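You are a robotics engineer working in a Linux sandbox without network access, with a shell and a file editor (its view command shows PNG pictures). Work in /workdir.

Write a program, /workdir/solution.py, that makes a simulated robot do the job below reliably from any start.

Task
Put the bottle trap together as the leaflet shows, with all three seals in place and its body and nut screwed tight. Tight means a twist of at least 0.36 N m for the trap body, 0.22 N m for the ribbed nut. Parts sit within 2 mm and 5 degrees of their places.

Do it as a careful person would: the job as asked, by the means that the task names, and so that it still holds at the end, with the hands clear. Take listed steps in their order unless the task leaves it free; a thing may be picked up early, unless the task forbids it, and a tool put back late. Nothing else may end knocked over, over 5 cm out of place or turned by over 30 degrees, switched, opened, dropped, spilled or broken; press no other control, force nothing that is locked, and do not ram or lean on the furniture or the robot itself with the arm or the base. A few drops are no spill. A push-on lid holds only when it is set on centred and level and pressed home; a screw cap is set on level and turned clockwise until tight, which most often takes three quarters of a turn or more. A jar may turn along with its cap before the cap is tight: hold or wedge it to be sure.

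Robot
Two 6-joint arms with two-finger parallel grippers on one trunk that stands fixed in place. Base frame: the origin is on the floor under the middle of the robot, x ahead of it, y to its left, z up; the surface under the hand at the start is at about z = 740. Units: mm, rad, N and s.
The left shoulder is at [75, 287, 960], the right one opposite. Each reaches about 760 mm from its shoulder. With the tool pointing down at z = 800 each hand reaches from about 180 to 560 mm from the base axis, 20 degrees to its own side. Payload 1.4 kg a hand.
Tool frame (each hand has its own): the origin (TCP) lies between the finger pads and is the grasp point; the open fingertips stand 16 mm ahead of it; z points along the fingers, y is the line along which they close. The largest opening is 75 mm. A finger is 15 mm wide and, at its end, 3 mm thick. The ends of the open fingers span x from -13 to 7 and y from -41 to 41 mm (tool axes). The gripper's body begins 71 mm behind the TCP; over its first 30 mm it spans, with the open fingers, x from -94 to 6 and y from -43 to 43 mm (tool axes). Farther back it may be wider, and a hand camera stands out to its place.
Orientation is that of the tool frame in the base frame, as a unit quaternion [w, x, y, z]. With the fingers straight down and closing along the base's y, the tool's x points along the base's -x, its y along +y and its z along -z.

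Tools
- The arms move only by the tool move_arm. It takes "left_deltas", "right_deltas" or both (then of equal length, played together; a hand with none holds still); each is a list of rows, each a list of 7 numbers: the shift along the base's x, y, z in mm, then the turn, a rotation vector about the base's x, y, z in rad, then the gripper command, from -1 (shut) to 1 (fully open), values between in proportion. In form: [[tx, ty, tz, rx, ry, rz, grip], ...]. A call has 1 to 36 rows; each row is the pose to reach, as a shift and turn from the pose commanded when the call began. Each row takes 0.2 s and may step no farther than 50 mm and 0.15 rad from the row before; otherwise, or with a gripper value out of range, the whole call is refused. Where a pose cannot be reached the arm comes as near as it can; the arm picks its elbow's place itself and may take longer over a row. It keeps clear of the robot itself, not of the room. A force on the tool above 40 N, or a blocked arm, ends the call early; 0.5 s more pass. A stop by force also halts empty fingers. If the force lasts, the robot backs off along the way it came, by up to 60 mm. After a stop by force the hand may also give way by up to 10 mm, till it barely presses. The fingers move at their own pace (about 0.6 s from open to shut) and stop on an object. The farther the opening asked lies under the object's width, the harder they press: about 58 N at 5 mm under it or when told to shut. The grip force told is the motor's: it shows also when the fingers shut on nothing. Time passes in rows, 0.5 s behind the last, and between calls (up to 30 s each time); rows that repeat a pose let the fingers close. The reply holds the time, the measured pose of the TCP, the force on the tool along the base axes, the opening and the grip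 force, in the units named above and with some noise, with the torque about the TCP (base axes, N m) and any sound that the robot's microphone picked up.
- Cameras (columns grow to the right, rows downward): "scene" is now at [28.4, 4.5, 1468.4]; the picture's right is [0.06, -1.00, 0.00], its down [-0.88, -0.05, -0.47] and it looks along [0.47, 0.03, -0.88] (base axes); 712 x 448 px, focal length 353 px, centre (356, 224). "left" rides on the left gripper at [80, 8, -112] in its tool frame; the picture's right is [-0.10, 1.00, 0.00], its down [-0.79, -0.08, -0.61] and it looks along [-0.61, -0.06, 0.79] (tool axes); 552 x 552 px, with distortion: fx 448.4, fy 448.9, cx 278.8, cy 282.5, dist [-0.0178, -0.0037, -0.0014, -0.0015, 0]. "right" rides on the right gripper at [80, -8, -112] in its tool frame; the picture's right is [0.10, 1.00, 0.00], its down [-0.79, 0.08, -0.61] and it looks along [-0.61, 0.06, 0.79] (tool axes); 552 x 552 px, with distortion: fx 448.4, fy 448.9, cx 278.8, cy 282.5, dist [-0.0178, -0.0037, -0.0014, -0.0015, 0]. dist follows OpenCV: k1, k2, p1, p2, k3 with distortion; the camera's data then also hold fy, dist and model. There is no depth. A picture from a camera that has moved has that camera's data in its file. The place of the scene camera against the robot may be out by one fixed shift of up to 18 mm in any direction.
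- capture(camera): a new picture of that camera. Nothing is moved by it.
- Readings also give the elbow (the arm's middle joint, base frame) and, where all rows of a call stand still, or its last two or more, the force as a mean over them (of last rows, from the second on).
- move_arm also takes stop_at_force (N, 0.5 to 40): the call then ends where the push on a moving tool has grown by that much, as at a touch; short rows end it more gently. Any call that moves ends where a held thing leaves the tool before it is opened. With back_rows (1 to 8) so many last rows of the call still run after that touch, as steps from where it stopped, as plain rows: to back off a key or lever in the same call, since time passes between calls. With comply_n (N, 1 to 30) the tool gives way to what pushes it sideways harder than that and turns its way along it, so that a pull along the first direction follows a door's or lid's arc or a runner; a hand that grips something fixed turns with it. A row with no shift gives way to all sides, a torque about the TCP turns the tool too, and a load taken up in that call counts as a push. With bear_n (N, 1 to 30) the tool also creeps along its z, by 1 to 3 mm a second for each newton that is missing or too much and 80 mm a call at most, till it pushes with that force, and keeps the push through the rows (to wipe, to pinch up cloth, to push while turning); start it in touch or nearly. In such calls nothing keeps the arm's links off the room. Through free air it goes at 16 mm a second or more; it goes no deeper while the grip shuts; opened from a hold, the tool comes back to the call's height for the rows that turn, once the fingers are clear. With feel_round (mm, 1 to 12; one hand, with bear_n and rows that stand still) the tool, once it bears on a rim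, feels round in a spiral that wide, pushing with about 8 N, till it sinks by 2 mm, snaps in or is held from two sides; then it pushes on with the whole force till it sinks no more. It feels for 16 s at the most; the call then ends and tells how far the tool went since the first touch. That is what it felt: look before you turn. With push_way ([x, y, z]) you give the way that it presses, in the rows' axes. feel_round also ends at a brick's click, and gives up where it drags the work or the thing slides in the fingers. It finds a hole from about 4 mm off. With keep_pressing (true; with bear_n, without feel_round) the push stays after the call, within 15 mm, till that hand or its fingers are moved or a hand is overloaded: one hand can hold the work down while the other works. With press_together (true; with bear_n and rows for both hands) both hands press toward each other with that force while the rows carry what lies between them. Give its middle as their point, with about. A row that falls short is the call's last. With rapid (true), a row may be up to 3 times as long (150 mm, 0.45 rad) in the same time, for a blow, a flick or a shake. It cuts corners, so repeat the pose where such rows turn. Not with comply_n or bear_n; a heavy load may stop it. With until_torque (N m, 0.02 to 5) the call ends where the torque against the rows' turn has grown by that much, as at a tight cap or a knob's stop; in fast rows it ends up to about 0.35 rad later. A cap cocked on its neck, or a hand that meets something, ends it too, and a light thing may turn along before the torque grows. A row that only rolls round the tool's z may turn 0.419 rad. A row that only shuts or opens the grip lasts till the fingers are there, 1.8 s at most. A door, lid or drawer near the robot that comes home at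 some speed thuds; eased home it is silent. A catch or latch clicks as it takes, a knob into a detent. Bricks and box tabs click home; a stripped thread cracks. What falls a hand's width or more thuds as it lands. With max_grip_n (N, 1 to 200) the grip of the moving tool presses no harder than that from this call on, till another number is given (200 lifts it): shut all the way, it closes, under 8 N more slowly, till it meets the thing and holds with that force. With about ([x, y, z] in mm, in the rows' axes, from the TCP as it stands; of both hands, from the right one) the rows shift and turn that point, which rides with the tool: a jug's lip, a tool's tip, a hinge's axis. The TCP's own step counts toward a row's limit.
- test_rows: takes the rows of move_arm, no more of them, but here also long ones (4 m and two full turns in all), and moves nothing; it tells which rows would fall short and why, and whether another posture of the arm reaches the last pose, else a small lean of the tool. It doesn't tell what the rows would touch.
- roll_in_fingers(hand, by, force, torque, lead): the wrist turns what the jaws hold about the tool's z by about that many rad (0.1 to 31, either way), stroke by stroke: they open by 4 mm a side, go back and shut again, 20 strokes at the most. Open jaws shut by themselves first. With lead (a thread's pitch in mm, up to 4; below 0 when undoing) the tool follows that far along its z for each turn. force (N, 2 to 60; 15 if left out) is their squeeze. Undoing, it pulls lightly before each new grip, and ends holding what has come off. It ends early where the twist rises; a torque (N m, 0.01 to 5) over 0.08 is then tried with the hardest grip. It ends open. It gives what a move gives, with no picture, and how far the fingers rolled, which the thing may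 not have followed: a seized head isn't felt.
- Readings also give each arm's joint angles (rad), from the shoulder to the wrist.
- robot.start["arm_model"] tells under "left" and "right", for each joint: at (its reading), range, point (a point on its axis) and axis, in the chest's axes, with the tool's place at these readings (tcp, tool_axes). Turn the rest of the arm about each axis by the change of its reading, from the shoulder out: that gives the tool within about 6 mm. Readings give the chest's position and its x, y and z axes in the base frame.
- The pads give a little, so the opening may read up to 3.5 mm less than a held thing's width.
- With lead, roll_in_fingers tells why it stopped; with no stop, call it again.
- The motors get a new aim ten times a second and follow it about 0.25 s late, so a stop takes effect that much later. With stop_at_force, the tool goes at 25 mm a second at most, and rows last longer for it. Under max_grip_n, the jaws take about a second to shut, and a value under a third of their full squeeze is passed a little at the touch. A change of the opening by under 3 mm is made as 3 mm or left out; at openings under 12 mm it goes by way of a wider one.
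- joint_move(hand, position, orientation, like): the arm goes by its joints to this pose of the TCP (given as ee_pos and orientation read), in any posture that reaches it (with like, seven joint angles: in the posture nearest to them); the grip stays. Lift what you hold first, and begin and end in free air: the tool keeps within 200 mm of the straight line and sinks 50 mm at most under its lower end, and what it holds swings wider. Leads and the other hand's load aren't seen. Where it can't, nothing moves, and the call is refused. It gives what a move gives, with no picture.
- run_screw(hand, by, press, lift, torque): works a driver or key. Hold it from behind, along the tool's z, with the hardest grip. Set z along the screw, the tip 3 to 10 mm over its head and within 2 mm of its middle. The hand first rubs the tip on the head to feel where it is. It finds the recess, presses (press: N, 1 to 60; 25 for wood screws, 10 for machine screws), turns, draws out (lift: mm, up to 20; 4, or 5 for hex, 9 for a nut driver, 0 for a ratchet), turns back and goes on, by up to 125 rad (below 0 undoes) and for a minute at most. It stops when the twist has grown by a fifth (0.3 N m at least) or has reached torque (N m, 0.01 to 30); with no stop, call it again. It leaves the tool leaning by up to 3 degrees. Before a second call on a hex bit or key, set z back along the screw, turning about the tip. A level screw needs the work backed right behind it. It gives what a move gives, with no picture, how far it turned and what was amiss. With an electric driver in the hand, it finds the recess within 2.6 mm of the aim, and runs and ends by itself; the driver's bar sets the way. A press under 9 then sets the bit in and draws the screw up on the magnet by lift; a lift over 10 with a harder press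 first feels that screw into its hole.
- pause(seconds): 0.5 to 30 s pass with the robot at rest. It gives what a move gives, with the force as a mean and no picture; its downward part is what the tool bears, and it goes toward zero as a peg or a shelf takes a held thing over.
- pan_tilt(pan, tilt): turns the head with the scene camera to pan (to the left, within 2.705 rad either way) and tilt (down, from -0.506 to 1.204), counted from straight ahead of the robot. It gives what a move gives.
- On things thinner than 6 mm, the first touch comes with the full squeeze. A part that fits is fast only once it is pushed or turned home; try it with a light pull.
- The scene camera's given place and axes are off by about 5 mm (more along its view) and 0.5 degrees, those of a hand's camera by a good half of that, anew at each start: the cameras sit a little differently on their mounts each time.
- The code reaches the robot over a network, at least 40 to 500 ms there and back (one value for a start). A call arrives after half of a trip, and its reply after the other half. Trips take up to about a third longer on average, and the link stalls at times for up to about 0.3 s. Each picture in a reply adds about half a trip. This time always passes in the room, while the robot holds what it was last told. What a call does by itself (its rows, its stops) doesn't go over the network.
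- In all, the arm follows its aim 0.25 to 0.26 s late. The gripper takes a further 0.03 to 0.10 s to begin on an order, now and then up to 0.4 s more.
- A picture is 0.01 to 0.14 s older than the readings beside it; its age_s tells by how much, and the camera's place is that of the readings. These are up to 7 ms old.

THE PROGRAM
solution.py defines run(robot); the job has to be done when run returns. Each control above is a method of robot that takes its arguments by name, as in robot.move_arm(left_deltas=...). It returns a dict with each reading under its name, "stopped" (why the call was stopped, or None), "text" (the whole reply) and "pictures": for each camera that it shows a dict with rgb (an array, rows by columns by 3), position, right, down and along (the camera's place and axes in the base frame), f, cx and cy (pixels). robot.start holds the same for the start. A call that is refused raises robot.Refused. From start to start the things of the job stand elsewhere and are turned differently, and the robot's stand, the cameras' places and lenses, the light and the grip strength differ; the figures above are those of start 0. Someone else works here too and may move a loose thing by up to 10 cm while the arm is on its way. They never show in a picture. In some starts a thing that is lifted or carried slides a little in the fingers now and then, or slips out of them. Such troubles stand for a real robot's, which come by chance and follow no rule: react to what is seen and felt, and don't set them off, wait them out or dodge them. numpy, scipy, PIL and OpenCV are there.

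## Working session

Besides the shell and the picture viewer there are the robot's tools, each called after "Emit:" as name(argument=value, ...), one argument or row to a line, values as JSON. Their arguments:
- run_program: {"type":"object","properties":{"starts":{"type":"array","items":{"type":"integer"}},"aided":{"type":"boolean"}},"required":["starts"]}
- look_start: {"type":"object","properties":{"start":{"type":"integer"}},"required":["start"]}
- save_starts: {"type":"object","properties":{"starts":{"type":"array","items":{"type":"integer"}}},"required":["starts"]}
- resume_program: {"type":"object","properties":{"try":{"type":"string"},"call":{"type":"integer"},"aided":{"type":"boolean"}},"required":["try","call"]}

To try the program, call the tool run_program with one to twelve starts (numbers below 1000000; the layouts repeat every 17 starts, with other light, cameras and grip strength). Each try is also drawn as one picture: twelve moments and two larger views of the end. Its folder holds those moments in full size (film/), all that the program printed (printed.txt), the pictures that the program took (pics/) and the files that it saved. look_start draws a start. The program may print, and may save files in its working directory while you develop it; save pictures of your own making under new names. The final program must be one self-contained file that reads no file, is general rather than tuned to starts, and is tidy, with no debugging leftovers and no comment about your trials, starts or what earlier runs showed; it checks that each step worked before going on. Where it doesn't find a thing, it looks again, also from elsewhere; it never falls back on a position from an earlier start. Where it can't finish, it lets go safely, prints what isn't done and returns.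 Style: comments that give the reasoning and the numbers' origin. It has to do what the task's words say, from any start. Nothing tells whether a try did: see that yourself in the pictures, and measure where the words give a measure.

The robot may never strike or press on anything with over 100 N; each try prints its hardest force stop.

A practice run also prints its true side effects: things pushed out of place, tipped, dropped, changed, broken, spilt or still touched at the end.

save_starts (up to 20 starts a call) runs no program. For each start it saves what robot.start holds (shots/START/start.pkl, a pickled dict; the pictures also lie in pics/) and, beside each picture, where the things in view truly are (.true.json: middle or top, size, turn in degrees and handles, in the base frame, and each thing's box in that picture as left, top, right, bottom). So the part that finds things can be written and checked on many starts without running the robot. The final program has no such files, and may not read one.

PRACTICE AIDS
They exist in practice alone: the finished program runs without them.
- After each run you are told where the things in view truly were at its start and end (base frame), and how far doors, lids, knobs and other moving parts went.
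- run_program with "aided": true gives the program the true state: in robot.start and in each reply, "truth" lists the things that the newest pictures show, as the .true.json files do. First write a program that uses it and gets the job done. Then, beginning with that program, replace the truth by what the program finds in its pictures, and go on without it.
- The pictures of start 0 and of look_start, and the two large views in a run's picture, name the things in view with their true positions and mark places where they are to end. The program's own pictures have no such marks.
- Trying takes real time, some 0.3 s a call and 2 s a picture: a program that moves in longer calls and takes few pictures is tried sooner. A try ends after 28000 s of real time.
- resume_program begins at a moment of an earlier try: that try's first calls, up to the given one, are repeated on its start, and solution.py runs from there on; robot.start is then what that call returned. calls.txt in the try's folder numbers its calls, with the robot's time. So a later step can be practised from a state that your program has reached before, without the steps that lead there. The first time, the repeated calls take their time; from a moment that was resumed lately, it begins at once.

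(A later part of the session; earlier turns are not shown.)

```bash
cd /workdir; ls; wc -l src/*.py dev/*.py; ls runs | tail -30
```

```text
dev
pics
runs
shots
solution.py
src
start0
    92 src/a_head.py
   248 src/b_shapes.py
   205 src/c_vision.py
    84 src/d_arm.py
   191 src/e_world.py
   246 src/f_rig.py
   161 src/g_find.py
    87 src/h_hands.py
    33 dev/base0.py
    83 dev/base1.py
    89 dev/batch.py
    81 dev/devlib.py
    24 dev/fake.py
    17 dev/kin.py
    35 dev/off.py
    10 dev/ov.py
     8 dev/rd.py
    23 dev/rp.py
    53 dev/shape.py
    12 dev/t1.py
    18 dev/t10.py
    12 dev/t11.py
    16 dev/t12.py
    17 dev/t13.py
    14 dev/t14.py
     8 dev/t15.py
     9 dev/t16.py
    24 dev/t2.py
     7 dev/t20.py
     7 dev/t21.py
     9 dev/t22.py
    32 dev/t23.py
    24 dev/t24.py
    28 dev/t3.py
    45 dev/t4.py
    14 dev/t5.py
    33 dev/t6.py
    11 dev/t7.py
    17 dev/t8.py
    14 dev/t9.py
    23 dev/vis0.py
     7 dev/x1.py
    32 dev/x10.py
    30 dev/x11.py
    30 dev/x12.py
    16 dev/x13.py
    79 dev/x2.py
    12 dev/x3.py
    28 dev/x4.py
    31 dev/x5.py
    36 dev/x6.py
    26 dev/x7.py
    28 dev/x8.py
    16 dev/x9.py
   103 dev/xlib.py
  2638 total
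008_start8
008_start9
009_start1
009_start12
010_start12
010_start2
011_start12
011_start9
012_start12
012_start9
013_start12
013_start13
013_start4
013_start9
014_start12
014_start13
014_start4
014_start9
015_start12
015_start4
016_start13
017_start13
018_start13
019_start13
020_start13
021_start13
022_start13
023_start13
024_start13
025_start13
```

```bash
cd /workdir; cat src/a_head.py src/b_shapes.py src/c_vision.py
```

```text
"""Assemble the bottle trap."""
import copy

import cv2
import numpy as np
from scipy.spatial.transform import Rotation

# Units: mm, rad, N. A pose is a 4 x 4 matrix; a "nudge" is a shift and a rotation vector in its own axes.
X, Y, Z = np.eye(3)
DEG = np.pi / 180
TABLE = 740.0             # given by the task
BOARD_TOP = TABLE + 10.0  # the parts board is 10 mm thick


class Stuck(Exception):
    """A step cannot be done as planned."""


def turn(vector):
    return cv2.Rodrigues(np.asarray(vector, float))[0]


def turn_of(matrix):
    return cv2.Rodrigues(np.ascontiguousarray(matrix[:3, :3]))[0].ravel()


def pose(shift=(0, 0, 0), rotation=np.eye(3)):
    result = np.eye(4)
    result[:3, :3], result[:3, 3] = rotation, shift
    return result


def inv(T):
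    return pose(-T[:3, :3].T @ T[:3, 3], T[:3, :3].T)


def nudge(d):
    return pose(d[:3], turn(d[3:]))


def gap(A, B):
    """The nudge that takes pose A to pose B."""
    D = inv(A) @ B
    return np.r_[D[:3, 3], turn_of(D)]


def between(A, B, share):
    return A @ nudge(gap(A, B) * share)


def raised(T, height):
    return pose(height * Z) @ T


def adjoint(T):
    """Carries a nudge in T's own axes over to the axes that T is given in."""
    A = np.kron(np.eye(2), T[:3, :3])
    A[:3, 3:] = np.cross(T[:3, 3], T[:3, :3].T).T
    return A


def spread_of(shifts, degrees):
    """The covariance of a nudge with these standard deviations."""
    return np.diag(np.r_[np.broadcast_to(shifts, 3), np.broadcast_to(degrees, 3) * DEG] ** 2)


def moved(T, points):
    return points @ T[:3, :3].T + T[:3, 3]


def unit(v):
    return v / np.maximum(np.linalg.norm(v, axis=-1, keepdims=True), 1e-9)


def angle_between(a, b):
    return float(np.arccos(np.clip(unit(a) @ unit(b), -1, 1)))


def box_distance(points, low, high):
    """From points to a box; negative inside it."""
    beyond = np.maximum(low - points, points - high)
    return np.sqrt(np.sum(np.maximum(beyond, 0) ** 2, axis=-1)) + np.minimum(beyond.max(axis=-1), 0)


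def swing(a, b):
    """The smallest rotation that takes direction a to direction b."""
    axis = np.cross(a, b)
    if np.linalg.norm(axis) < 1e-9 and a @ b < 0:
        axis = np.cross(a, [0.6, 0.48, 0.64])
    return turn(unit(axis) * angle_between(a, b))


# ---------------------------------------------------------------------------------------------------------------
# Shapes. Each lists its edges as rows of (point, tangent, outward direction); an edge that is only a crease has
# no outward direction.

class Lathe:
    """A solid of revolution about z, from its closed (radius, height) outline, counter-clockwise. The corners
    listed in dull show no edge in a picture."""

    def __init__(self, outline, frame=np.eye(4), dull=()):
        self.frame, self.dull = frame, dull
        self.start = np.array(outline, float)
        self.run = np.roll(self.start, -1, axis=0) - self.start
        self.normal = unit(self.run[:, ::-1] * [1, -1])

    def distance(self, points):
        """From points to the surface."""
        points = moved(inv(self.frame), points)
        away = np.stack([np.hypot(points[..., 0], points[..., 1]), points[..., 2]], axis=-1)[..., None, :] - self.start
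        share = np.clip(np.sum(away * self.run, axis=-1) / np.sum(self.run ** 2, axis=-1), 0, 1)
        return np.sqrt(np.sum((away - share[..., None] * self.run) ** 2, axis=-1).min(axis=-1))

    def skin(self):
        """Points on the outer rims, which stand for the solid when it is carried."""
        rims = self.start[(self.normal[:, 0] > 0.5) | (np.roll(self.normal, 1, axis=0)[:, 0] > 0.5)]
        rims = rims[np.unique(np.round(rims[:, 1] / 12), return_index=True)[1]]
        rims = np.vstack([rims, rims.mean(axis=0)])
        a = np.arange(10) * np.pi / 5
        return moved(self.frame, np.vstack([np.c_[r * np.cos(a), r * np.sin(a), z + 0 * a] for r, z in rims]))

    def edges(self, eye, step):
        eye = moved(inv(self.frame), eye)
        away, bearing = np.hypot(eye[0], eye[1]), np.arctan2(eye[1], eye[0])
        rows = [np.zeros((0, 9))]
        for k, ((r, z), normal, run) in enumerate(zip(self.start, self.normal, self.run)):
            before = self.normal[k - 1]
            if r > 0 and k not in self.dull:
                a = bearing + np.linspace(0, 2 * np.pi, int(2 * np.pi * r / step) + 4, endpoint=False)
                c, s = np.cos(a), np.sin(a)
                seen = [n[0] * (away * np.cos(a - bearing) - r) + n[1] * (eye[2] - z) > 0 for n in (before, normal)]
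                rim = seen[0] != seen[1]
                crease = seen[0] & seen[1] & (before @ normal < 0.85)
                out = unit(before + normal)
                rows.append(np.c_[r * c, r * s, z + 0 * a, -s, c, 0 * a,
                                  np.c_[out[0] * c, out[0] * s, out[1] + 0 * a] * rim[:, None]][rim | crease])
            # The two lines where the cone of this segment turns away from the eye.
            limb = (normal[0] * r + normal[1] * (z - eye[2])) / (normal[0] * away + 1e-9)
            count = int(np.hypot(*run) / step + 0.5)
            if abs(limb) < 1 and normal[0] > 0.1 and count:
                along = [r, z] + (np.arange(count)[:, None] + 0.5) / count * run
                for a in bearing + np.array([1, -1]) * np.arccos(limb):
                    spin = np.array([[np.cos(a), np.sin(a), 0], [0, 0, 1]])
                    rows.append(np.c_[along @ spin, np.tile(np.r_[unit(run) @ spin, normal @ spin], (count, 1))])
        rows = np.vstack(rows).reshape(-1, 3, 3) @ self.frame[:3, :3].T
        rows[:, 0] += self.frame[:3, 3]
        return rows

    def cuts(self, starts, ends):
        """Which of the segments from starts to ends pass through the surface."""
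        P = moved(inv(self.frame), starts)
        D = moved(inv(self.frame), ends) - P
        (r0, z0), (dr, dz) = self.start.T, self.run.T
        # On a cone dz * radius = u + v t, which squared is a quadratic in t.
        u, v = dz * r0 + dr * (P[:, 2:] - z0), dr * D[:, 2:]
        flat = [np.sum(a[:, :2] * b[:, :2], axis=1, keepdims=True) for a, b in ((D, D), (P, D), (P, P))]
        a, b, c = dz ** 2 * flat[0] - v * v, dz ** 2 * flat[1] - u * v, dz ** 2 * flat[2] - u * u
        root = np.sqrt(np.maximum(b * b - a * c, 0))
        hit = np.zeros(len(P), bool)
        for sign in (1, -1):
            t = (-b + sign * root) / np.where(np.abs(a) > 1e-9, a, 1e-9)
            r = np.sqrt(np.maximum((flat[0] * t + 2 * flat[1]) * t + flat[2], 0)) - r0
            z = P[:, 2:] + t * D[:, 2:] - z0
            share = (r * dr + z * dz) / (dr * dr + dz * dz)
            on_cone = np.abs(r * self.normal[:, 0] + z * self.normal[:, 1]) < 0.01
            hit |= (on_cone & (t > 0) & (t < 1) & (share >= 0) & (share <= 1)).any(axis=1)
        return hit


def line_edges(corners, outward, step):
    """Edge rows along a polyline."""
    rows = []
    for a, b in zip(corners[:-1], corners[1:]):
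        a, b = np.array(a, float), np.array(b, float)
        count = max(1, int(np.linalg.norm(b - a) / step))
        rows += [[a + (b - a) * (k + 0.5) / count, unit(b - a), outward] for k in range(count)]
    return np.array(rows, float)


class Part:
    """A rigid thing made of lathes. Its origin lies on its axis at half height; z points up when it is fitted."""

    def __init__(self, paint, *lathes):
        self.paint, self.lathes = paint, lathes
        self.radius, self.half = lathes[0].start.max(axis=0)
        self.reach = max(np.linalg.norm(lathe.start, axis=1).max() for lathe in lathes)
        self.skin = np.vstack([lathe.skin() for lathe in lathes])

    def distance(self, points):
        return np.min([lathe.distance(points) for lathe in self.lathes], axis=0)

    def cuts(self, starts, ends):
        return np.any([lathe.cuts(starts, ends) for lathe in self.lathes], axis=0)

    def edges(self, eye, step):
        """The edges that the eye sees, and the paint to look for at each."""
        rows = np.vstack([lathe.edges(eye, step) for lathe in self.lathes])
        sight = unit(eye - rows[:, 0])
        clear = rows[:, 0] + 0.3 * rows[:, 2] + 0.5 * sight
        seen = ~self.cuts(clear, eye[None])
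        if self.paint != "plain":  # colour changes only where something else lies behind the edge
            seen &= rows[:, 2].any(axis=1) & ~self.cuts(clear, clear - 150 * sight)
        return rows[seen], np.full(seen.sum(), self.paint)


class Board:
    """The parts board with its rails and pegs; origin in the middle of its top, x along its length."""
    HALF = np.array([280.2, 135.2])
    CORNER = 15.0
    # Rails: middle x, middle y, half length; each is 4.6 mm wide and 9 mm high.
    RAILS = [(-130.0, -50.0, 34.0), (-100.0, -50.0, 34.0), (95.5, -50.0, 23.5), (114.5, -50.0, 23.5),
             (185.0, -50.0, 24.0), (205.0, -50.0, 24.0)]
    PEGS = [(-110.2, 64.2), (204.7, 49.7)]
    PEG = [(0, 0), (11.6, 0), (11.6, 13.7), (0, 13.7)]

    def __init__(self):
        self.pegs = [Lathe(self.PEG, pose([x, y, 0])) for x, y in self.PEGS]

    def fittings_distance(self, points):
        rails = [box_distance(points, (x - 2.3, y - half, 0), (x + 2.3, y + half, 9)) for x, y, half in self.RAILS]
        return np.min(rails + [peg.distance(points) for peg in self.pegs], axis=0)

    def distance(self, points):
        return np.minimum(box_distance(points, np.r_[-self.HALF, -20], np.r_[self.HALF, 0]),
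                          self.fittings_distance(points))

    def edges(self, eye, step):
        sides = []
        for out, along in ((X, Y), (-X, Y), (Y, X), (-Y, X)):
            middle = out * np.r_[self.HALF, 0]
            end = along * (np.r_[self.HALF, 0] - self.CORNER)
            # The edges are rounded: the wood ends near the foot of a side that faces the eye, else near its top.
            middle = middle - (7.6 if (eye - middle) @ out > 0 else 1.5) * Z
            sides.append(line_edges([middle - end, middle + end], out, 4.0))
        fittings = [peg.edges(eye, 2.5) for peg in self.pegs]
        fittings = [rows[rows[:, 2].any(axis=1) & (rows[:, 0, 2] > 5)] for rows in fittings]
        for x, y, half in self.RAILS:
            for side in (1, -1):
                flank = x + 2.3 * side
                fittings.append(line_edges([(flank, y - half, 8.8), (flank, y + half, 8.8)], side * X, 4.0))
                fittings.append(line_edges([(x - 1, y + half * side, 8.8), (x + 1, y + half * side, 8.8)], side * Y, 1.0))
        sides, fittings = np.vstack(sides), np.vstack(fittings)
        return np.vstack([sides, fittings]), np.array(["wood"] * len(sides) + ["light"] * len(fittings))


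class Leaflet:
    """The A3 sheet, leaning back on its stand; origin on the table under the middle of its foot."""
    WIDTH, LENGTH = 420.0, 297.0
    UP = np.array([0, np.sin(28 * DEG), np.cos(28 * DEG)])

    def distance(self, points):
        sheet = np.stack([points[..., 0], points @ np.cross(self.UP, X), points @ self.UP], axis=-1)
        return box_distance(sheet, (-self.WIDTH / 2, 0, -50), (self.WIDTH / 2, 100, self.LENGTH))

    def edges(self, eye, step):
        a, b = (side * self.WIDTH / 2 * X + 2 * Z for side in (-1, 1))
        up = self.LENGTH * self.UP
        rows = np.vstack([line_edges(ends, out, 8.0) for ends, out in
                          (([a, b], -self.UP), ([a + up, b + up], self.UP), ([a, a + up], -X), ([b, b + up], X))])
        return rows, np.full(len(rows), "light")


class Fingers:
    """The outline of both fingers as the hand's own camera sees it, in tool axes."""
    # (x, distance outward from the pad, z), triangulated from pictures at several openings.
    PAD_SIDE = [(6, 0.1, 14.2), (-5.5, 0.1, 13.9), (-15.7, 0.2, 2.2), (-26.5, 0.8, -9.5), (-36.2, 1.4, -21.7)]
    BACK_SIDE = [(6.5, 2.7, 14.2), (6.7, 4.1, 7.2), (6.8, 5.4, -0.8), (7.1, 7.4, -11.8), (7.3, 12, -24.8),
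                 (7.6, 17.2, -38.8)]

    def __init__(self, opening):
        self.opening = opening

    def place(self, points, side):
        return (np.array(points, float) + Y * self.opening / 2) * [1, side, 1]

    def edges(self, eye, step):
        rows = []
        for side in (1, -1):
            rows.append(line_edges(self.place(self.PAD_SIDE, side), -side * Y, 1.5))
            rows.append(line_edges(self.place(self.BACK_SIDE, side), side * Y, 1.5))
            rows.append(line_edges(self.place([(6.5, 0.8, 14.7), (6.5, 2.0, 14.7)], side), Z, 0.3))
        rows = np.vstack(rows)
        return rows, np.full(len(rows), "black")

    def corners(self):
        """Sets of points whose hulls cover each finger, in two pieces, and the carriage behind them."""
        tip = self.PAD_SIDE[:4] + self.BACK_SIDE[:4] + [(7, 0, -12), (-27, 6, -11), (-6, 2.7, 14.5)]
        root = [(x, y, z) for z, back, thick in ((-10, -28, 7.4), (-36, -48, 17), (-50, -93, 28), (-66, -93, 28))
                for x in (back, 7.5) for y in (1, thick)]
        carriage = [(x, y, z) for x in (-94, -2) for y in (-60, 60) for z in (-61, -95)]
        return [self.place(piece, side) for piece in (tip, root) for side in (1, -1)] + [np.array(carriage, float)]


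class Group:
    """Shapes at fixed poses to each other, fitted as one."""

    def __init__(self, members):
        self.members = members
        self.solids = [(shape, T) for shape, T in members if isinstance(shape, Part)]
        self.reach = max(shape.reach + np.linalg.norm(T[:3, 3]) for shape, T in self.solids)

    def cuts(self, starts, ends, but=None):
        return np.any([shape.cuts(moved(inv(T), starts), moved(inv(T), ends))
                       for shape, T in self.solids if shape is not but] + [np.zeros(len(starts), bool)], axis=0)

    def edges(self, eye, step):
        found = []
        for shape, T in self.members:
            rows, paints = shape.edges(moved(inv(T), eye), step)
            rows = rows @ T[:3, :3].T
            rows[:, 0] += T[:3, 3]
            seen = ~self.cuts(rows[:, 0] + 0.7 * unit(eye - rows[:, 0]), eye[None], but=shape)
            found.append((rows[seen], paints[seen]))
        return tuple(np.concatenate(column) for column in zip(*found))


def ring_outline(radius, half_width, half_height):
    a = np.linspace(0, 2 * np.pi, 16, endpoint=False)
    return np.c_[radius + half_width * np.cos(a), half_height * np.sin(a)]


# Outlines measured in close-up pictures of the parts.
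PARTS = {
    "cup": Part("plain", Lathe([(0, -27), (25, -27), (27.4, -23), (28, 12), (30, 12), (30, 15.7), (26.2, 15.7),
                                (26.2, 26.8), (23.3, 26.8), (23.3, -24), (0, -24)])),
    "seal": Part("black", Lathe(ring_outline(28.35, 1.7, 1.7))),
    "body": Part("plain",
                 Lathe([(27.4, -41), (30, -41), (30, -32), (28.6, -28), (27.45, 21.2), (22.2, 29), (22.2, 41), (19.5, 41),
                        (19.5, 24.7), (16.15, 24.7), (16.15, 22.2), (24.8, 20), (24.8, -34), (27.4, -34)], dull=[9]),
                 Lathe([(17.1, 22), (17.1, 39.2), (20.15, 39.2), (20.15, 55.6), (14.5, 55.6), (14.5, 22)],
                       pose([0, 0, -3], turn(Y * np.pi / 2)), dull=[0, 5])),
    "tube": Part("plain", Lathe([(13.5, -48.4), (15.9, -48.4), (15.9, 36.5), (18.8, 36.5), (18.8, 48.3), (16.8, 48.3),
                                 (16.8, 38), (13.5, 38)])),
    "cone": Part("red", Lathe([(16.5, -3.8), (18.5, -3.8), (22, 0.8), (22, 3.7), (16.5, 3.7)])),
    "nut": Part("plain", Lathe([(23.2, -9.3), (26.5, -9.3), (26.2, 9.1), (17, 9.1), (17, 6.5), (23.2, 6.5)])),
    "pipe": Part("plain", Lathe([(13.3, -41.4), (15.9, -41.4), (15.9, 31.5), (24, 31.5), (24, 41.3), (21.4, 41.3),
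                                 (21.4, 35.2), (13.3, 35.2)])),
    "washer": Part("blue", Lathe(ring_outline(17.1, 3.3, 2.25))),
}
BOARD, LEAFLET = Board(), Leaflet()
# ---------------------------------------------------------------------------------------------------------------
# Fitting a shape's edges to a picture.

class Picture:
    """A picture without lens distortion, with the layers in which each paint stands out."""
    BINS = 8  # edge directions per half turn

    def __init__(self, data):
        self.f, self.centre = data["f"], np.array([data["cx"], data["cy"]]) - 0.5
        rgb = data["rgb"].astype(np.float32)
        if "dist" in data:
            given = np.array([[self.f, 0, self.centre[0]], [0, data["fy"], self.centre[1]], [0, 0, 1]])
            ideal = np.array([[self.f, 0, self.centre[0]], [0, self.f, self.centre[1]], [0, 0, 1]])
            maps = cv2.initUndistortRectifyMap(given, np.array(data["dist"]), None, ideal, rgb.shape[1::-1],
                                               cv2.CV_32FC1)
            rgb = cv2.remap(rgb, *maps, cv2.INTER_CUBIC, borderMode=cv2.BORDER_REPLICATE)
        self.rgb = np.maximum(cv2.GaussianBlur(rgb, (0, 0), 0.7), 0)
        self.size = np.array(rgb.shape[1::-1])
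        self.free = np.zeros(rgb.shape[:2], np.uint8)
        self.free[6:-6, 6:-6] = 1
        self.slopes, self.maps, self.small = {}, {}, None

    def coarse(self):
        """A copy at half size, in which edges are found from farther off."""
        if self.small is None:
            self.small = copy.copy(self)
            self.small.f, self.small.centre, self.small.size = self.f / 2, self.centre / 2 - 0.25, self.size // 2
            self.small.rgb = cv2.resize(self.rgb, tuple(self.small.size), interpolation=cv2.INTER_AREA)
            self.small.free, self.small.slopes, self.small.maps = self.free[::2, ::2], {}, {}
        return self.small

    def project(self, points):
        return self.f * points[..., :2] / np.maximum(points[..., 2:], 1.0) + self.centre

    def cover(self, points, margin):
        """Leave out what the hull of these points (camera axes) hides, and a margin in pixels round it."""
        points = points[points[:, 2] > 5]
        if len(points) > 2:
            hull = cv2.convexHull(np.clip(self.project(points), -9000, 9000).round().astype(np.int32))
            cv2.fillConvexPoly(self.free, hull, 0)
            cv2.polylines(self.free, [hull], True, 0, 2 * margin)

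    def shows(self, pixels):
        u, v = np.moveaxis(np.clip(pixels.round(), 0, self.size - 1).astype(int), -1, 0)
        return self.free[v, u] > 0

    def slope(self, paint):
        """The gradient that points into a thing of this paint, relative to the brightness there, and the size
        at which it counts half: three times the picture's grain, and no less than a step of about 4 %."""
        if paint not in self.slopes:
            r, g, b = np.moveaxis(self.rgb, -1, 0)
            grey = (r + 2 * g + b) / 4
            level = cv2.GaussianBlur(grey, (0, 0), 2.0) + 25
            layers = {"plain": [grey, r - b], "black": [-r], "light": [g], "red": [r - 1.5 * g], "blue": [b - r],
                      "wood": [np.log((r + 8) / (b + 8)) * 100]}[paint]
            slopes = [np.dstack([cv2.Sobel(layer, cv2.CV_32F, 1 - k, k) / 8 for k in (0, 1)]) for layer in layers]
            slope = slopes[0]
            if len(slopes) > 1:  # add a change of colour to one of brightness, whichever way they point
                slope = slope + slopes[1] * np.sign(np.sum(slope * slopes[1], axis=2, keepdims=True)) * 0.7
            slope = slope / (100 if paint == "wood" else level[..., None])
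            least = {"plain": 0.012, "black": 0.04, "light": 0.025, "red": 0.04, "blue": 0.04, "wood": 0.05}[paint]
            self.slopes[paint] = slope, max(least, 3 * float(np.median(np.abs(slope[::5, ::5]))))
        return self.slopes[paint]

    def edge_map(self, paint):
        """Per direction, how clearly an edge runs within about 2 pixels, less what is usual round there."""
        if paint not in self.maps:
            slope, half = self.slope(paint)
            size = np.hypot(slope[..., 0], slope[..., 1])
            clear = size ** 2 / (size ** 2 + (1.5 * half) ** 2)
            layers = []
            for a in np.arange(self.BINS if paint == "plain" else 2 * self.BINS) * np.pi / self.BINS:
                facing = (slope @ np.float32([np.cos(a), np.sin(a)])) / (size + 1e-6)
                facing = np.abs(facing) if paint == "plain" else facing
                layer = clear * np.clip((facing - 0.88) / 0.09, 0, 1)
                layer = cv2.GaussianBlur(cv2.dilate(cv2.blur(layer, (2, 2)), np.ones((3, 3))), (0, 0), 1.2)
                layers.append((layer - 0.6 * cv2.blur(layer, (21, 21))) * self.free)
            self.maps[paint] = np.array(layers * (2 if paint == "plain" else 1))
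        return self.maps[paint]

    def support(self, pixels, inward, paints):
        """The edge map's value for each edge point; pixels may have further axes in front."""
        u, v = np.moveaxis(np.clip(pixels.round(), 0, self.size - 1).astype(int), -1, 0)
        bins = np.round(np.arctan2(inward[..., 1], inward[..., 0]) * self.BINS / np.pi).astype(int) % (2 * self.BINS)
        result = np.zeros(u.shape, np.float32)
        for paint in set(paints):
            mine = paints == paint
            result[..., mine] = self.edge_map(paint)[bins[..., mine], v[..., mine], u[..., mine]]
        return result

    def peaks(self, pixels, inward, paints, reach):
        """Offsets along each normal at which an edge of the same direction crosses it, and how clear they are."""
        offsets = np.arange(-reach - 1, reach + 2, 1.0)
        along = inward[:, ::-1] * [1, -1]
        clear = np.zeros((len(pixels), len(offsets)))
        for paint in set(paints):
            mine = paints == paint
            slope, half = self.slope(paint)
            across = sideways = 0
            for shift in (-1.5, 0, 1.5):
                at = ((pixels + shift * along)[mine, None] + offsets[:, None] * inward[mine, None]).astype(np.float32)
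                found = cv2.remap(slope, at[..., 0], at[..., 1], cv2.INTER_LINEAR)
                normal = np.sum(found * inward[mine, None], axis=2)
                across = across + (np.abs(normal) if paint == "plain" else normal) / 3
                sideways = sideways + np.abs(np.sum(found * along[mine, None], axis=2)) / 3
            clear[mine] = np.where(across > 1.5 * sideways, across, 0) / half
        before, here, after = clear[:, :-2], clear[:, 1:-1], clear[:, 2:]
        fine = 0.5 * (before - after) / np.minimum(before - 2 * here + after, -1e-6)
        weight = np.where((here > before) & (here >= after), here ** 2 / (here ** 2 + 1), 0)
        best = np.argsort(-weight, axis=1)[:, :4]
        return (np.take_along_axis(offsets[1:-1] + np.clip(fine, -0.5, 0.5), best, axis=1),
                np.take_along_axis(weight, best, axis=1))


class Outline:
    """A shape's visible edges in a picture at pose T (camera axes), and how they move when T is nudged."""

    def __init__(self, picture, shape, T, blockers=(), cropped=True):
        eye = inv(T)[:3, 3]
        rows, paints = shape.edges(eye, max(1.0, 4 * np.linalg.norm(eye) / picture.f))
        self.whole = len(rows)
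        points = moved(T, rows[:, 0])
        keep = points[:, 2] > 30
        if cropped:
            keep &= picture.shows(picture.project(points))
        for other, place in blockers:
            nearest = np.linalg.norm(np.cross(unit(points), place[:3, 3]), axis=1)
            test = keep & (nearest < other.reach)
            if test.any():
                keep[test] = ~other.cuts(moved(inv(place), points[test] - 0.7 * unit(points[test])), inv(place)[None, :3, 3])
        self.rows, self.paints, points = rows[keep], paints[keep], points[keep]
        self.pixels = picture.project(points)
        lens = np.zeros((len(points), 2, 3))
        lens[:, 0, 0] = lens[:, 1, 1] = 1
        lens[:, :, 2] = -points[:, :2] / points[:, 2:]
        lens = (lens * picture.f / points[:, 2:, None]) @ T[:3, :3]
        self.flow = np.concatenate([lens, np.cross(self.rows[:, :1], lens)], axis=2)
        tangent, outward = (np.einsum("nij,nj->ni", lens, self.rows[:, k]) for k in (1, 2))
        self.inward = unit(tangent[:, ::-1] * [1, -1])
        self.inward[np.sum(self.inward * outward, axis=1) > 0] *= -1
        self.rate = np.einsum("ni,nij->nj", self.inward, self.flow)


class Fit:
    """A shape's pose in camera axes, fitted to the picture from a start, under a Gaussian prior."""
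    PIXEL_NOISE = 0.8  # of one edge point; twice what is seen, because neighbours err alike

    def __init__(self, picture, shape, start, prior, spread, blockers=(), rounds=(6, 4, 3)):
        self.pose, self.quality, self.count, self.share = start, 0.0, 0, 0.0
        self.info, self.pull, self.surprise = np.zeros((6, 6)), np.zeros(6), 0.0
        prior_info = np.linalg.inv(spread)
        for reach in rounds:
            outline = Outline(picture, shape, self.pose, blockers)
            self.count, self.share = len(outline.pixels), len(outline.pixels) / max(outline.whole, 1)
            if self.count < 12:
                self.quality = 0.0
                return
            offsets, clear = picture.peaks(outline.pixels, outline.inward, outline.paints, reach)
            home, d = gap(self.pose, prior), np.zeros(6)
            # Soft assignment of edges, with a tolerance that shrinks; 0.15 stands for "no edge here".
            for tolerance in np.geomspace(reach / 2, 0.8, 8):
                belief = clear * np.exp(-0.5 * ((offsets - (outline.rate @ d)[:, None]) / tolerance) ** 2)
                total = belief.sum(axis=1)
                target, weight = np.sum(belief * offsets, axis=1) / (total + 1e-9), total / (total + 0.15)
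                weighted = outline.rate.T * weight / max(self.PIXEL_NOISE, tolerance) ** 2
                self.info = weighted @ outline.rate
                d = np.linalg.solve(self.info + prior_info, weighted @ target + prior_info @ home)
            self.pull = weighted @ (target - outline.rate @ d)
            self.pose = self.pose @ nudge(d)
            self.quality = float(belief.max(axis=1).mean())
            self.outline, self.miss, self.weight = outline, target - outline.rate @ d, weight
        home = gap(self.pose, prior)
        self.surprise = float(home @ prior_info @ home)


def match(picture, shape, prior, spread, blockers=()):
    """The best Fit within a prior. Where that leaves the edges several pixels of play, poses drawn from it are
    first tried against the edge maps, and the best ones bred, so that the fit starts at the right edges."""
    outline = Outline(picture, shape, prior, blockers)
    starts = [prior]
    if len(outline.pixels) >= 12:
        few = slice(None, None, len(outline.pixels) // 150 + 1)
        flow, root = outline.flow[few], np.linalg.cholesky(spread)
        play = np.sqrt(np.mean(np.sum((flow @ root) ** 2, axis=(1, 2))))
        if play > 1.5:
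            random = np.random.default_rng(0)
            draws = 1.3 * random.standard_normal((int(np.clip(12 * play ** 2, 400, 8000)), 6))
            for scatter in (6, 3, 1.5, 0):
                pixels = outline.pixels[few] + np.moveaxis(flow @ root @ draws.T, 2, 0)
                score = picture.support(pixels, outline.inward[few], outline.paints[few]).mean(axis=1)
                draws = draws[np.argsort(0.004 * np.sum(draws ** 2, axis=1) - score)[:40]]
                if scatter:
                    children = np.repeat(draws, 20, axis=0)
                    draws = np.vstack([draws, children + min(0.7, scatter / play) * random.standard_normal(children.shape)])
            chosen = [np.zeros(6)]
            for draw in draws:
                apart = [np.sqrt(np.mean((outline.rate @ root @ (draw - other)) ** 2)) for other in chosen]
                if min(apart) > 2 and len(chosen) < 4:
                    chosen.append(draw)
            starts = [prior @ nudge(root @ draw) for draw in chosen]
    fits = [Fit(picture, shape, start, prior, spread, blockers) for start in starts]
    most = max(fit.count for fit in fits) + 1
    return max(fits, key=lambda fit: fit.quality * np.sqrt(fit.count / most) - 0.003 * fit.surprise)
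```

```bash
cd /workdir; cat src/d_arm.py src/e_world.py
```

```text
# ---------------------------------------------------------------------------------------------------------------
# The arms' kinematics.

DOWN = np.diag([-1.0, 1.0, -1.0])  # fingers straight down, closing along the base's y
JOINTS = [0, 1, 3, 4, 5, 6]        # the readings list seven joints; the third does not exist


class Kinematics:
    """A turret, three parallel pitch joints, and two wrist joints whose axes meet in a hub."""
    SQUARE = np.array([0, 0, 1, 1, 1, 0]) * np.pi / 2  # here all axes lie along the base's and the tool is DOWN

    def __init__(self, model, chest):
        self.range = np.array(model["range"])[JOINTS]
        self.at, self.points = np.array(model["at"])[JOINTS], np.array(model["point"])[JOINTS] + chest
        self.axes, self.tool = unit(np.array(model["axis"])[JOINTS]), pose(np.add(model["tcp"], chest))
        tool, points, axes = self.forward(self.SQUARE)
        # Keep the model in its square posture, without the rounding errors that would spoil the inverse.
        self.at, self.points, self.axes, self.tool = self.SQUARE, points, axes.round(), pose(tool[:3, 3], DOWN)
        self.points[:, 1] = self.tool[1, 3] = points[:, 1].mean()
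        self.points[5, 2] = points[4, 2]
        self.signs = self.axes.sum(axis=1)

    def forward(self, q):
        """Tool poses, joint points and joint axes for joint angles (..., 6)."""
        change = (np.asarray(q) - self.at)[..., None, None]
        cross = np.cross(np.eye(3), self.axes[:, None])
        turns = np.eye(3) + np.sin(change) * cross + (1 - np.cos(change)) * (cross @ cross)
        links = np.zeros(turns.shape[:-2] + (4, 4))
        links[..., :3, :3], links[..., 3, 3] = turns, 1
        links[..., :3, 3] = self.points - (turns @ self.points[..., None])[..., 0]
        for k in range(1, 6):
            links[..., k, :, :] = links[..., k - 1, :, :] @ links[..., k, :, :]
        points = (links[..., :3, :3] @ self.points[..., None])[..., 0] + links[..., :3, 3]
        return links[..., 5, :, :] @ self.tool, points, (links[..., :3, :3] @ self.axes[..., None])[..., 0]

    def inverse(self, T):
        """Joint angles (elbow up) for tool poses (..., 4, 4); out of reach, the elbow is beyond its range."""
        turret, shoulder, elbow, wrist, _, hub = self.points
        R = T[..., :3, :3] @ DOWN
        out = T[..., :3, 3] + R @ (hub - self.tool[:3, 3]) - turret
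        yaw = np.arctan2(out[..., 1], out[..., 0])
        c, s = np.cos(yaw)[..., None], np.sin(yaw)[..., None]
        ahead, aside = c * R[..., 0, :] + s * R[..., 1, :], c * R[..., 1, :] - s * R[..., 0, :]
        pitch = np.arctan2(ahead[..., 2], R[..., 2, 2])
        lean, roll = -np.arcsin(np.clip(aside[..., 2], -1, 1)), np.arctan2(aside[..., 0], aside[..., 1])
        # In the arm's plane a vector is the complex number z + ix, and a pitch turns it by that angle.
        upper, fore, neck, start = (v[2] + 1j * v[0] for v in (elbow - shoulder, wrist - elbow, wrist - hub,
                                                               shoulder - turret))
        span = out[..., 2] + 1j * np.hypot(out[..., 0], out[..., 1]) + neck * np.exp(1j * pitch) - start
        bend = np.arccos(np.clip((abs(span) ** 2 - abs(upper) ** 2 - abs(fore) ** 2) / (2 * abs(upper * fore)), -1, 1))
        second = bend - np.angle(fore / upper)
        first = np.angle(span / (upper + fore * np.exp(1j * second)))
        q = self.SQUARE + self.signs * np.stack([yaw, first, second, pitch - first - second, lean, roll], axis=-1)
        q[..., 2] = np.where(bend > 0, q[..., 2], -1)
        return q

    def leeway(self, q):
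        """How far the joints are from their ends, a stretched elbow and an aligned wrist; negative beyond them."""
        low, high = self.range.T + [[0, 0, 0.45, 0, 0.35, 0], [0, 0, 0, 0, -0.35, 0]]
        return np.minimum(q - low, high - q).min(axis=-1)

    def jacobian(self, q):
        """The tool's shift and turn (base axes) per turn of each joint."""
        tool, points, axes = self.forward(q)
        return np.concatenate([np.cross(axes, tool[..., None, :3, 3] - points), axes], axis=-1).swapaxes(-1, -2)

    def weight(self, q):
        """Roughly the torque (N m) of the arm's weight on each joint: 15 N at the elbow, 10 at wrist and hand."""
        tool, points, axes = self.forward(q)
        masses = [(points[..., 2, :], [0, 15, 0, 0, 0, 0]), (points[..., 3, :], [0, 10, 10, 0, 0, 0]),
                  (points[..., 5, :] + 60 * tool[..., :3, 2], [0, 10, 10, 10, 10, 0])]
        return sum(np.sum(np.cross(at[..., None, :] - points, -Z) * axes, axis=-1) * load for at, load in masses) / 1000


def gripper_balls(opening):
    """Balls (x, y, z, radius) in tool axes that fill the fingers, the gripper's body and the camera."""
    rows = [(14.5, 1.5, (-5.5, 0, 5.5)), (7, 2.2, (-11, -3, 5)), (-3, 3, (-20, -8, 4)), (-13, 4, (-27, -12, 3)),
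            (-25, 6, (-34, -16, 1)), (-38, 9, (-42, -22, -2)), (-54, 14, (-35, -7)), (-58, 10, (-84, -60))]
    fingers = [(x, side * (opening / 2 + r), z, r) for side in (1, -1) for z, r, xs in rows for x in xs]
    body = [(x, y, -82, 22) for x in (-72, -44, -16) for y in (-28, 0, 28)] + [(-44, 0, z, 33) for z in (-110, -140)]
    camera = [(x, 0, -125, 14) for x in (5, 30, 55)] + [(86, 0, -120, 27)]
    return np.array(fingers + body + camera, float)


# ---------------------------------------------------------------------------------------------------------------
# Where everything truly is. The arms' readings are off by degrees, so one Kalman filter learns the errors of the
# joints and of the cameras' mounts together with the places of the things, from every picture that is taken.

class Filter:
    SIZE = 160

    def __init__(self):
        self.cov, self.used, self.members = np.zeros((self.SIZE, self.SIZE)), 0, []

    def enrol(self, member, spread):
        slot = slice(self.used, self.used + len(spread))
        self.used, self.cov[slot, slot] = slot.stop, spread
        self.members.append(member)
        return slot

    def relative(self, frame, reference):
        """The frame's pose in the reference's axes, and its nudge per error of the state."""
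        T = inv(reference.pose()) @ frame.pose()
        return T, frame.rate() - adjoint(inv(T)) @ reference.rate()

    def expect(self, frame, reference):
        T, rate = self.relative(frame, reference)
        return T, rate @ self.cov @ rate.T

    def observe(self, frame, reference, seen, info, pull=0, floor=0):
        """Take in that the frame is at pose seen in the reference's axes, with this information matrix."""
        T, rate = self.relative(frame, reference)
        shared = self.cov @ rate.T
        gain = shared @ np.linalg.inv(np.eye(6) + info @ (rate @ shared + floor))
        change = gain @ (info @ gap(T, seen) + pull)
        self.cov -= gain @ info @ shared.T
        self.cov = (self.cov + self.cov.T) / 2
        for member in self.members:
            member.correct(change[member.slot])


class Ground:
    """The base frame."""

    def pose(self):
        return np.eye(4)

    def rate(self):
        return np.zeros((6, Filter.SIZE))


GROUND = Ground()


class Frame:
    """A pose in a parent's axes, whose error is part of the filter's state."""

    def __init__(self, world, parent, local, spread):
        self.world, self.parent, self.local = world, parent, local
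        self.slot = world.enrol(self, spread)

    def pose(self):
        return self.parent.pose() @ self.local

    def rate(self):
        rate = adjoint(inv(self.local)) @ self.parent.rate()
        rate[:, self.slot] += np.eye(6)
        return rate

    def correct(self, change):
        self.local = self.local @ nudge(change)

    def doubt(self, spread):
        self.world.cov[self.slot, self.slot] += spread

    def reset(self, parent, local, spread):
        """Forget what was known."""
        self.parent, self.local = parent, local
        self.world.cov[self.slot] = self.world.cov[:, self.slot] = 0
        self.doubt(spread)

    def hang(self, parent, spread):
        """From now on it moves with another parent; it may have shifted by spread in the change."""
        change = np.eye(Filter.SIZE)
        self.local, change[self.slot] = self.world.relative(self, parent)
        self.parent, self.world.cov = parent, change @ self.world.cov @ change.T
        self.doubt(spread)


class Thing(Frame):
    def __init__(self, world, name, shape):
        super().__init__(world, GROUND, np.eye(4), np.zeros((6, 6)))
        self.name, self.shape, self.known = name, shape, False

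    def root(self):
        """The thing that this one is built on."""
        return self.parent.root() if isinstance(self.parent, Thing) else self


class Hand:
    """An arm as the frame of its tool: true joint angle = reading + offset + drift + play + sag."""
    # Sizes in degrees, from fits to pictures of the board: fixed offsets, errors that change slowly with the
    # posture, backlash, and sag per N m.
    OFFSET, DRIFT, PLAY = (1.0, 1.0, 1.0, 2.0, 2.5, 3.5), (0.1, 0.1, 0.1, 0.2, 0.2, 0.2), (0.05, 0.04, 0.05, 0.1, 0.1, 0.1)
    SAG = (0, 0.1, 0.15, 0.7, 0.7, 0)
    STIFFNESS = np.array([80.0, 80, 80, 10, 10, 10])  # of the motors' control, N m per rad, measured by pressing
    FRICTION = np.array([0.03, 0.28, 0.15, 0.1, 0.08, 0.1]) * DEG  # how far a joint trails its aim, from step tests

    def __init__(self, world, name, start):
        self.world, self.name, self.side = world, name, 1 if name == "left" else -1
        self.kin = Kinematics(start["arm_model"][name], np.array(start["chest position"]))
        self.shoulder = pose(self.kin.points[1])
        self.base = Frame(world, GROUND, self.shoulder, spread_of(6, 1.0))
        self.errors = np.zeros(24)
        self.sigmas = np.r_[self.OFFSET, self.DRIFT, self.PLAY, self.SAG] * DEG
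        self.slot = world.enrol(self, np.diag(self.sigmas ** 2))
        self.q = self.angles(start)
        self.aim, self.grip, self.load = self.q, 1.0, None
        self.way, self.trim = np.zeros(6), np.zeros(6)  # which way each joint last turned; what its aim lacks
        self.read(start)
        # The camera's given place is off by about 2.5 mm and 0.3 degrees, as the task says.
        self.eye = Frame(world, self, inv(self.kin.forward(self.q)[0]) @ camera_pose(start["pictures"][name]),
                         spread_of(2.7, 0.25))

    def angles(self, reply):
        """The joint angles behind the tool's pose, which is read more finely than they are."""
        w, x, y, z = reply[self.name + "_orientation"]
        return self.kin.inverse(pose(reply[self.name + "_ee_pos"], Rotation.from_quat([x, y, z, w]).as_matrix()))

    def read(self, reply):
        q = self.angles(reply)
        # A move lets part of the drift and the play be forgotten, over some 0.5 rad and 1 degree.
        way = np.maximum(np.abs(q - self.q) - 0.1 * DEG, 0)
        keep = np.ones(Filter.SIZE)
        keep[self.slot][6:18] = np.exp(-np.r_[np.full(6, np.linalg.norm(way) / 0.5), way / DEG])
        self.world.cov *= np.outer(keep, keep)
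        self.world.cov[self.slot, self.slot] += np.diag(self.sigmas ** 2 * (1 - keep[self.slot] ** 2))
        self.errors *= keep[self.slot]
        self.q, self.opening = q, reply[self.name + "_grip_width"]
        self.force = np.array(reply.get(self.name + "_mean force", reply[self.name + "_ft_force"]))
        self.moment = np.array(reply[self.name + "_moment"])
        self.tool = None

    def correct(self, change):
        self.errors, self.tool = self.errors + change, None

    def bias(self, q):
        return self.errors[:18].reshape(3, 6).sum(axis=0) + self.errors[18:] * self.kin.weight(q)

    def pose(self):
        if self.tool is None:
            self.tool = self.poses(self.q)
        return self.tool

    def poses(self, q):
        """The tool's true poses at these readings."""
        return self.base.pose() @ inv(self.shoulder) @ self.kin.forward(q + self.bias(q))[0]

    def solve(self, T):
        """The readings at which the tool truly has these poses."""
        q = self.kin.inverse(self.shoulder @ inv(self.base.pose()) @ T)
        return q - self.bias(q)

    def rate(self):
        q = self.q + self.bias(self.q)
        rate = adjoint(inv(self.pose()) @ self.base.pose()) @ self.base.rate()
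        joints = np.kron(np.eye(2), self.kin.forward(q)[0][:3, :3].T) @ self.kin.jacobian(q)
        rate[:, self.slot] += np.hstack([joints] * 3 + [joints * self.kin.weight(q)])
        return rate

    def balls(self, q, opening, cargo=np.zeros((0, 3))):
        """Centres (..., n, 3) and radii of balls that fill the gripper, the links and what the hand carries."""
        tool, points, _ = self.kin.forward(q + self.bias(q))
        own = np.vstack([np.c_[cargo, np.zeros(len(cargo))], gripper_balls(opening)])
        elbow, wrist, motor, hub = (points[..., k, None, :] for k in (2, 3, 4, 5))
        share = np.linspace(0, 1, 6)[:, None]
        centres = [own[:, :3] @ tool[..., :3, :3].swapaxes(-1, -2) + tool[..., None, :3, 3], hub, motor,
                   wrist + share * (elbow - wrist)]
        radii = np.r_[own[:, 3], 38, 42, 48, 45, 45, 48, 55, 60]
        return moved(self.base.pose() @ inv(self.shoulder), np.concatenate(centres, axis=-2)), radii

    def hulls(self):
        """Sets of points whose hulls cover the arm as it stands."""
        centres, radii = self.balls(self.q, self.opening)
        centres, radii = np.vstack([centres, self.shoulder[:3, 3]]), np.r_[radii, 50]
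        cube = unit(np.array(np.meshgrid(*[(-1, 0, 1)] * 3), float).reshape(3, -1).T)
        chains = [(-15, -14, -9), (-13, -11), (-10,), (-9, -8, -7), (-7, -2), (-2, -1)]
        return ([moved(self.pose(), points) for points in Fingers(self.opening).corners()],
                [np.vstack([centres[k] + radii[k] * cube for k in chain]) for chain in chains])


def camera_pose(data):
    return pose(data["position"], Rotation.from_matrix(np.c_[data["right"], data["down"], data["along"]]).as_matrix())
```

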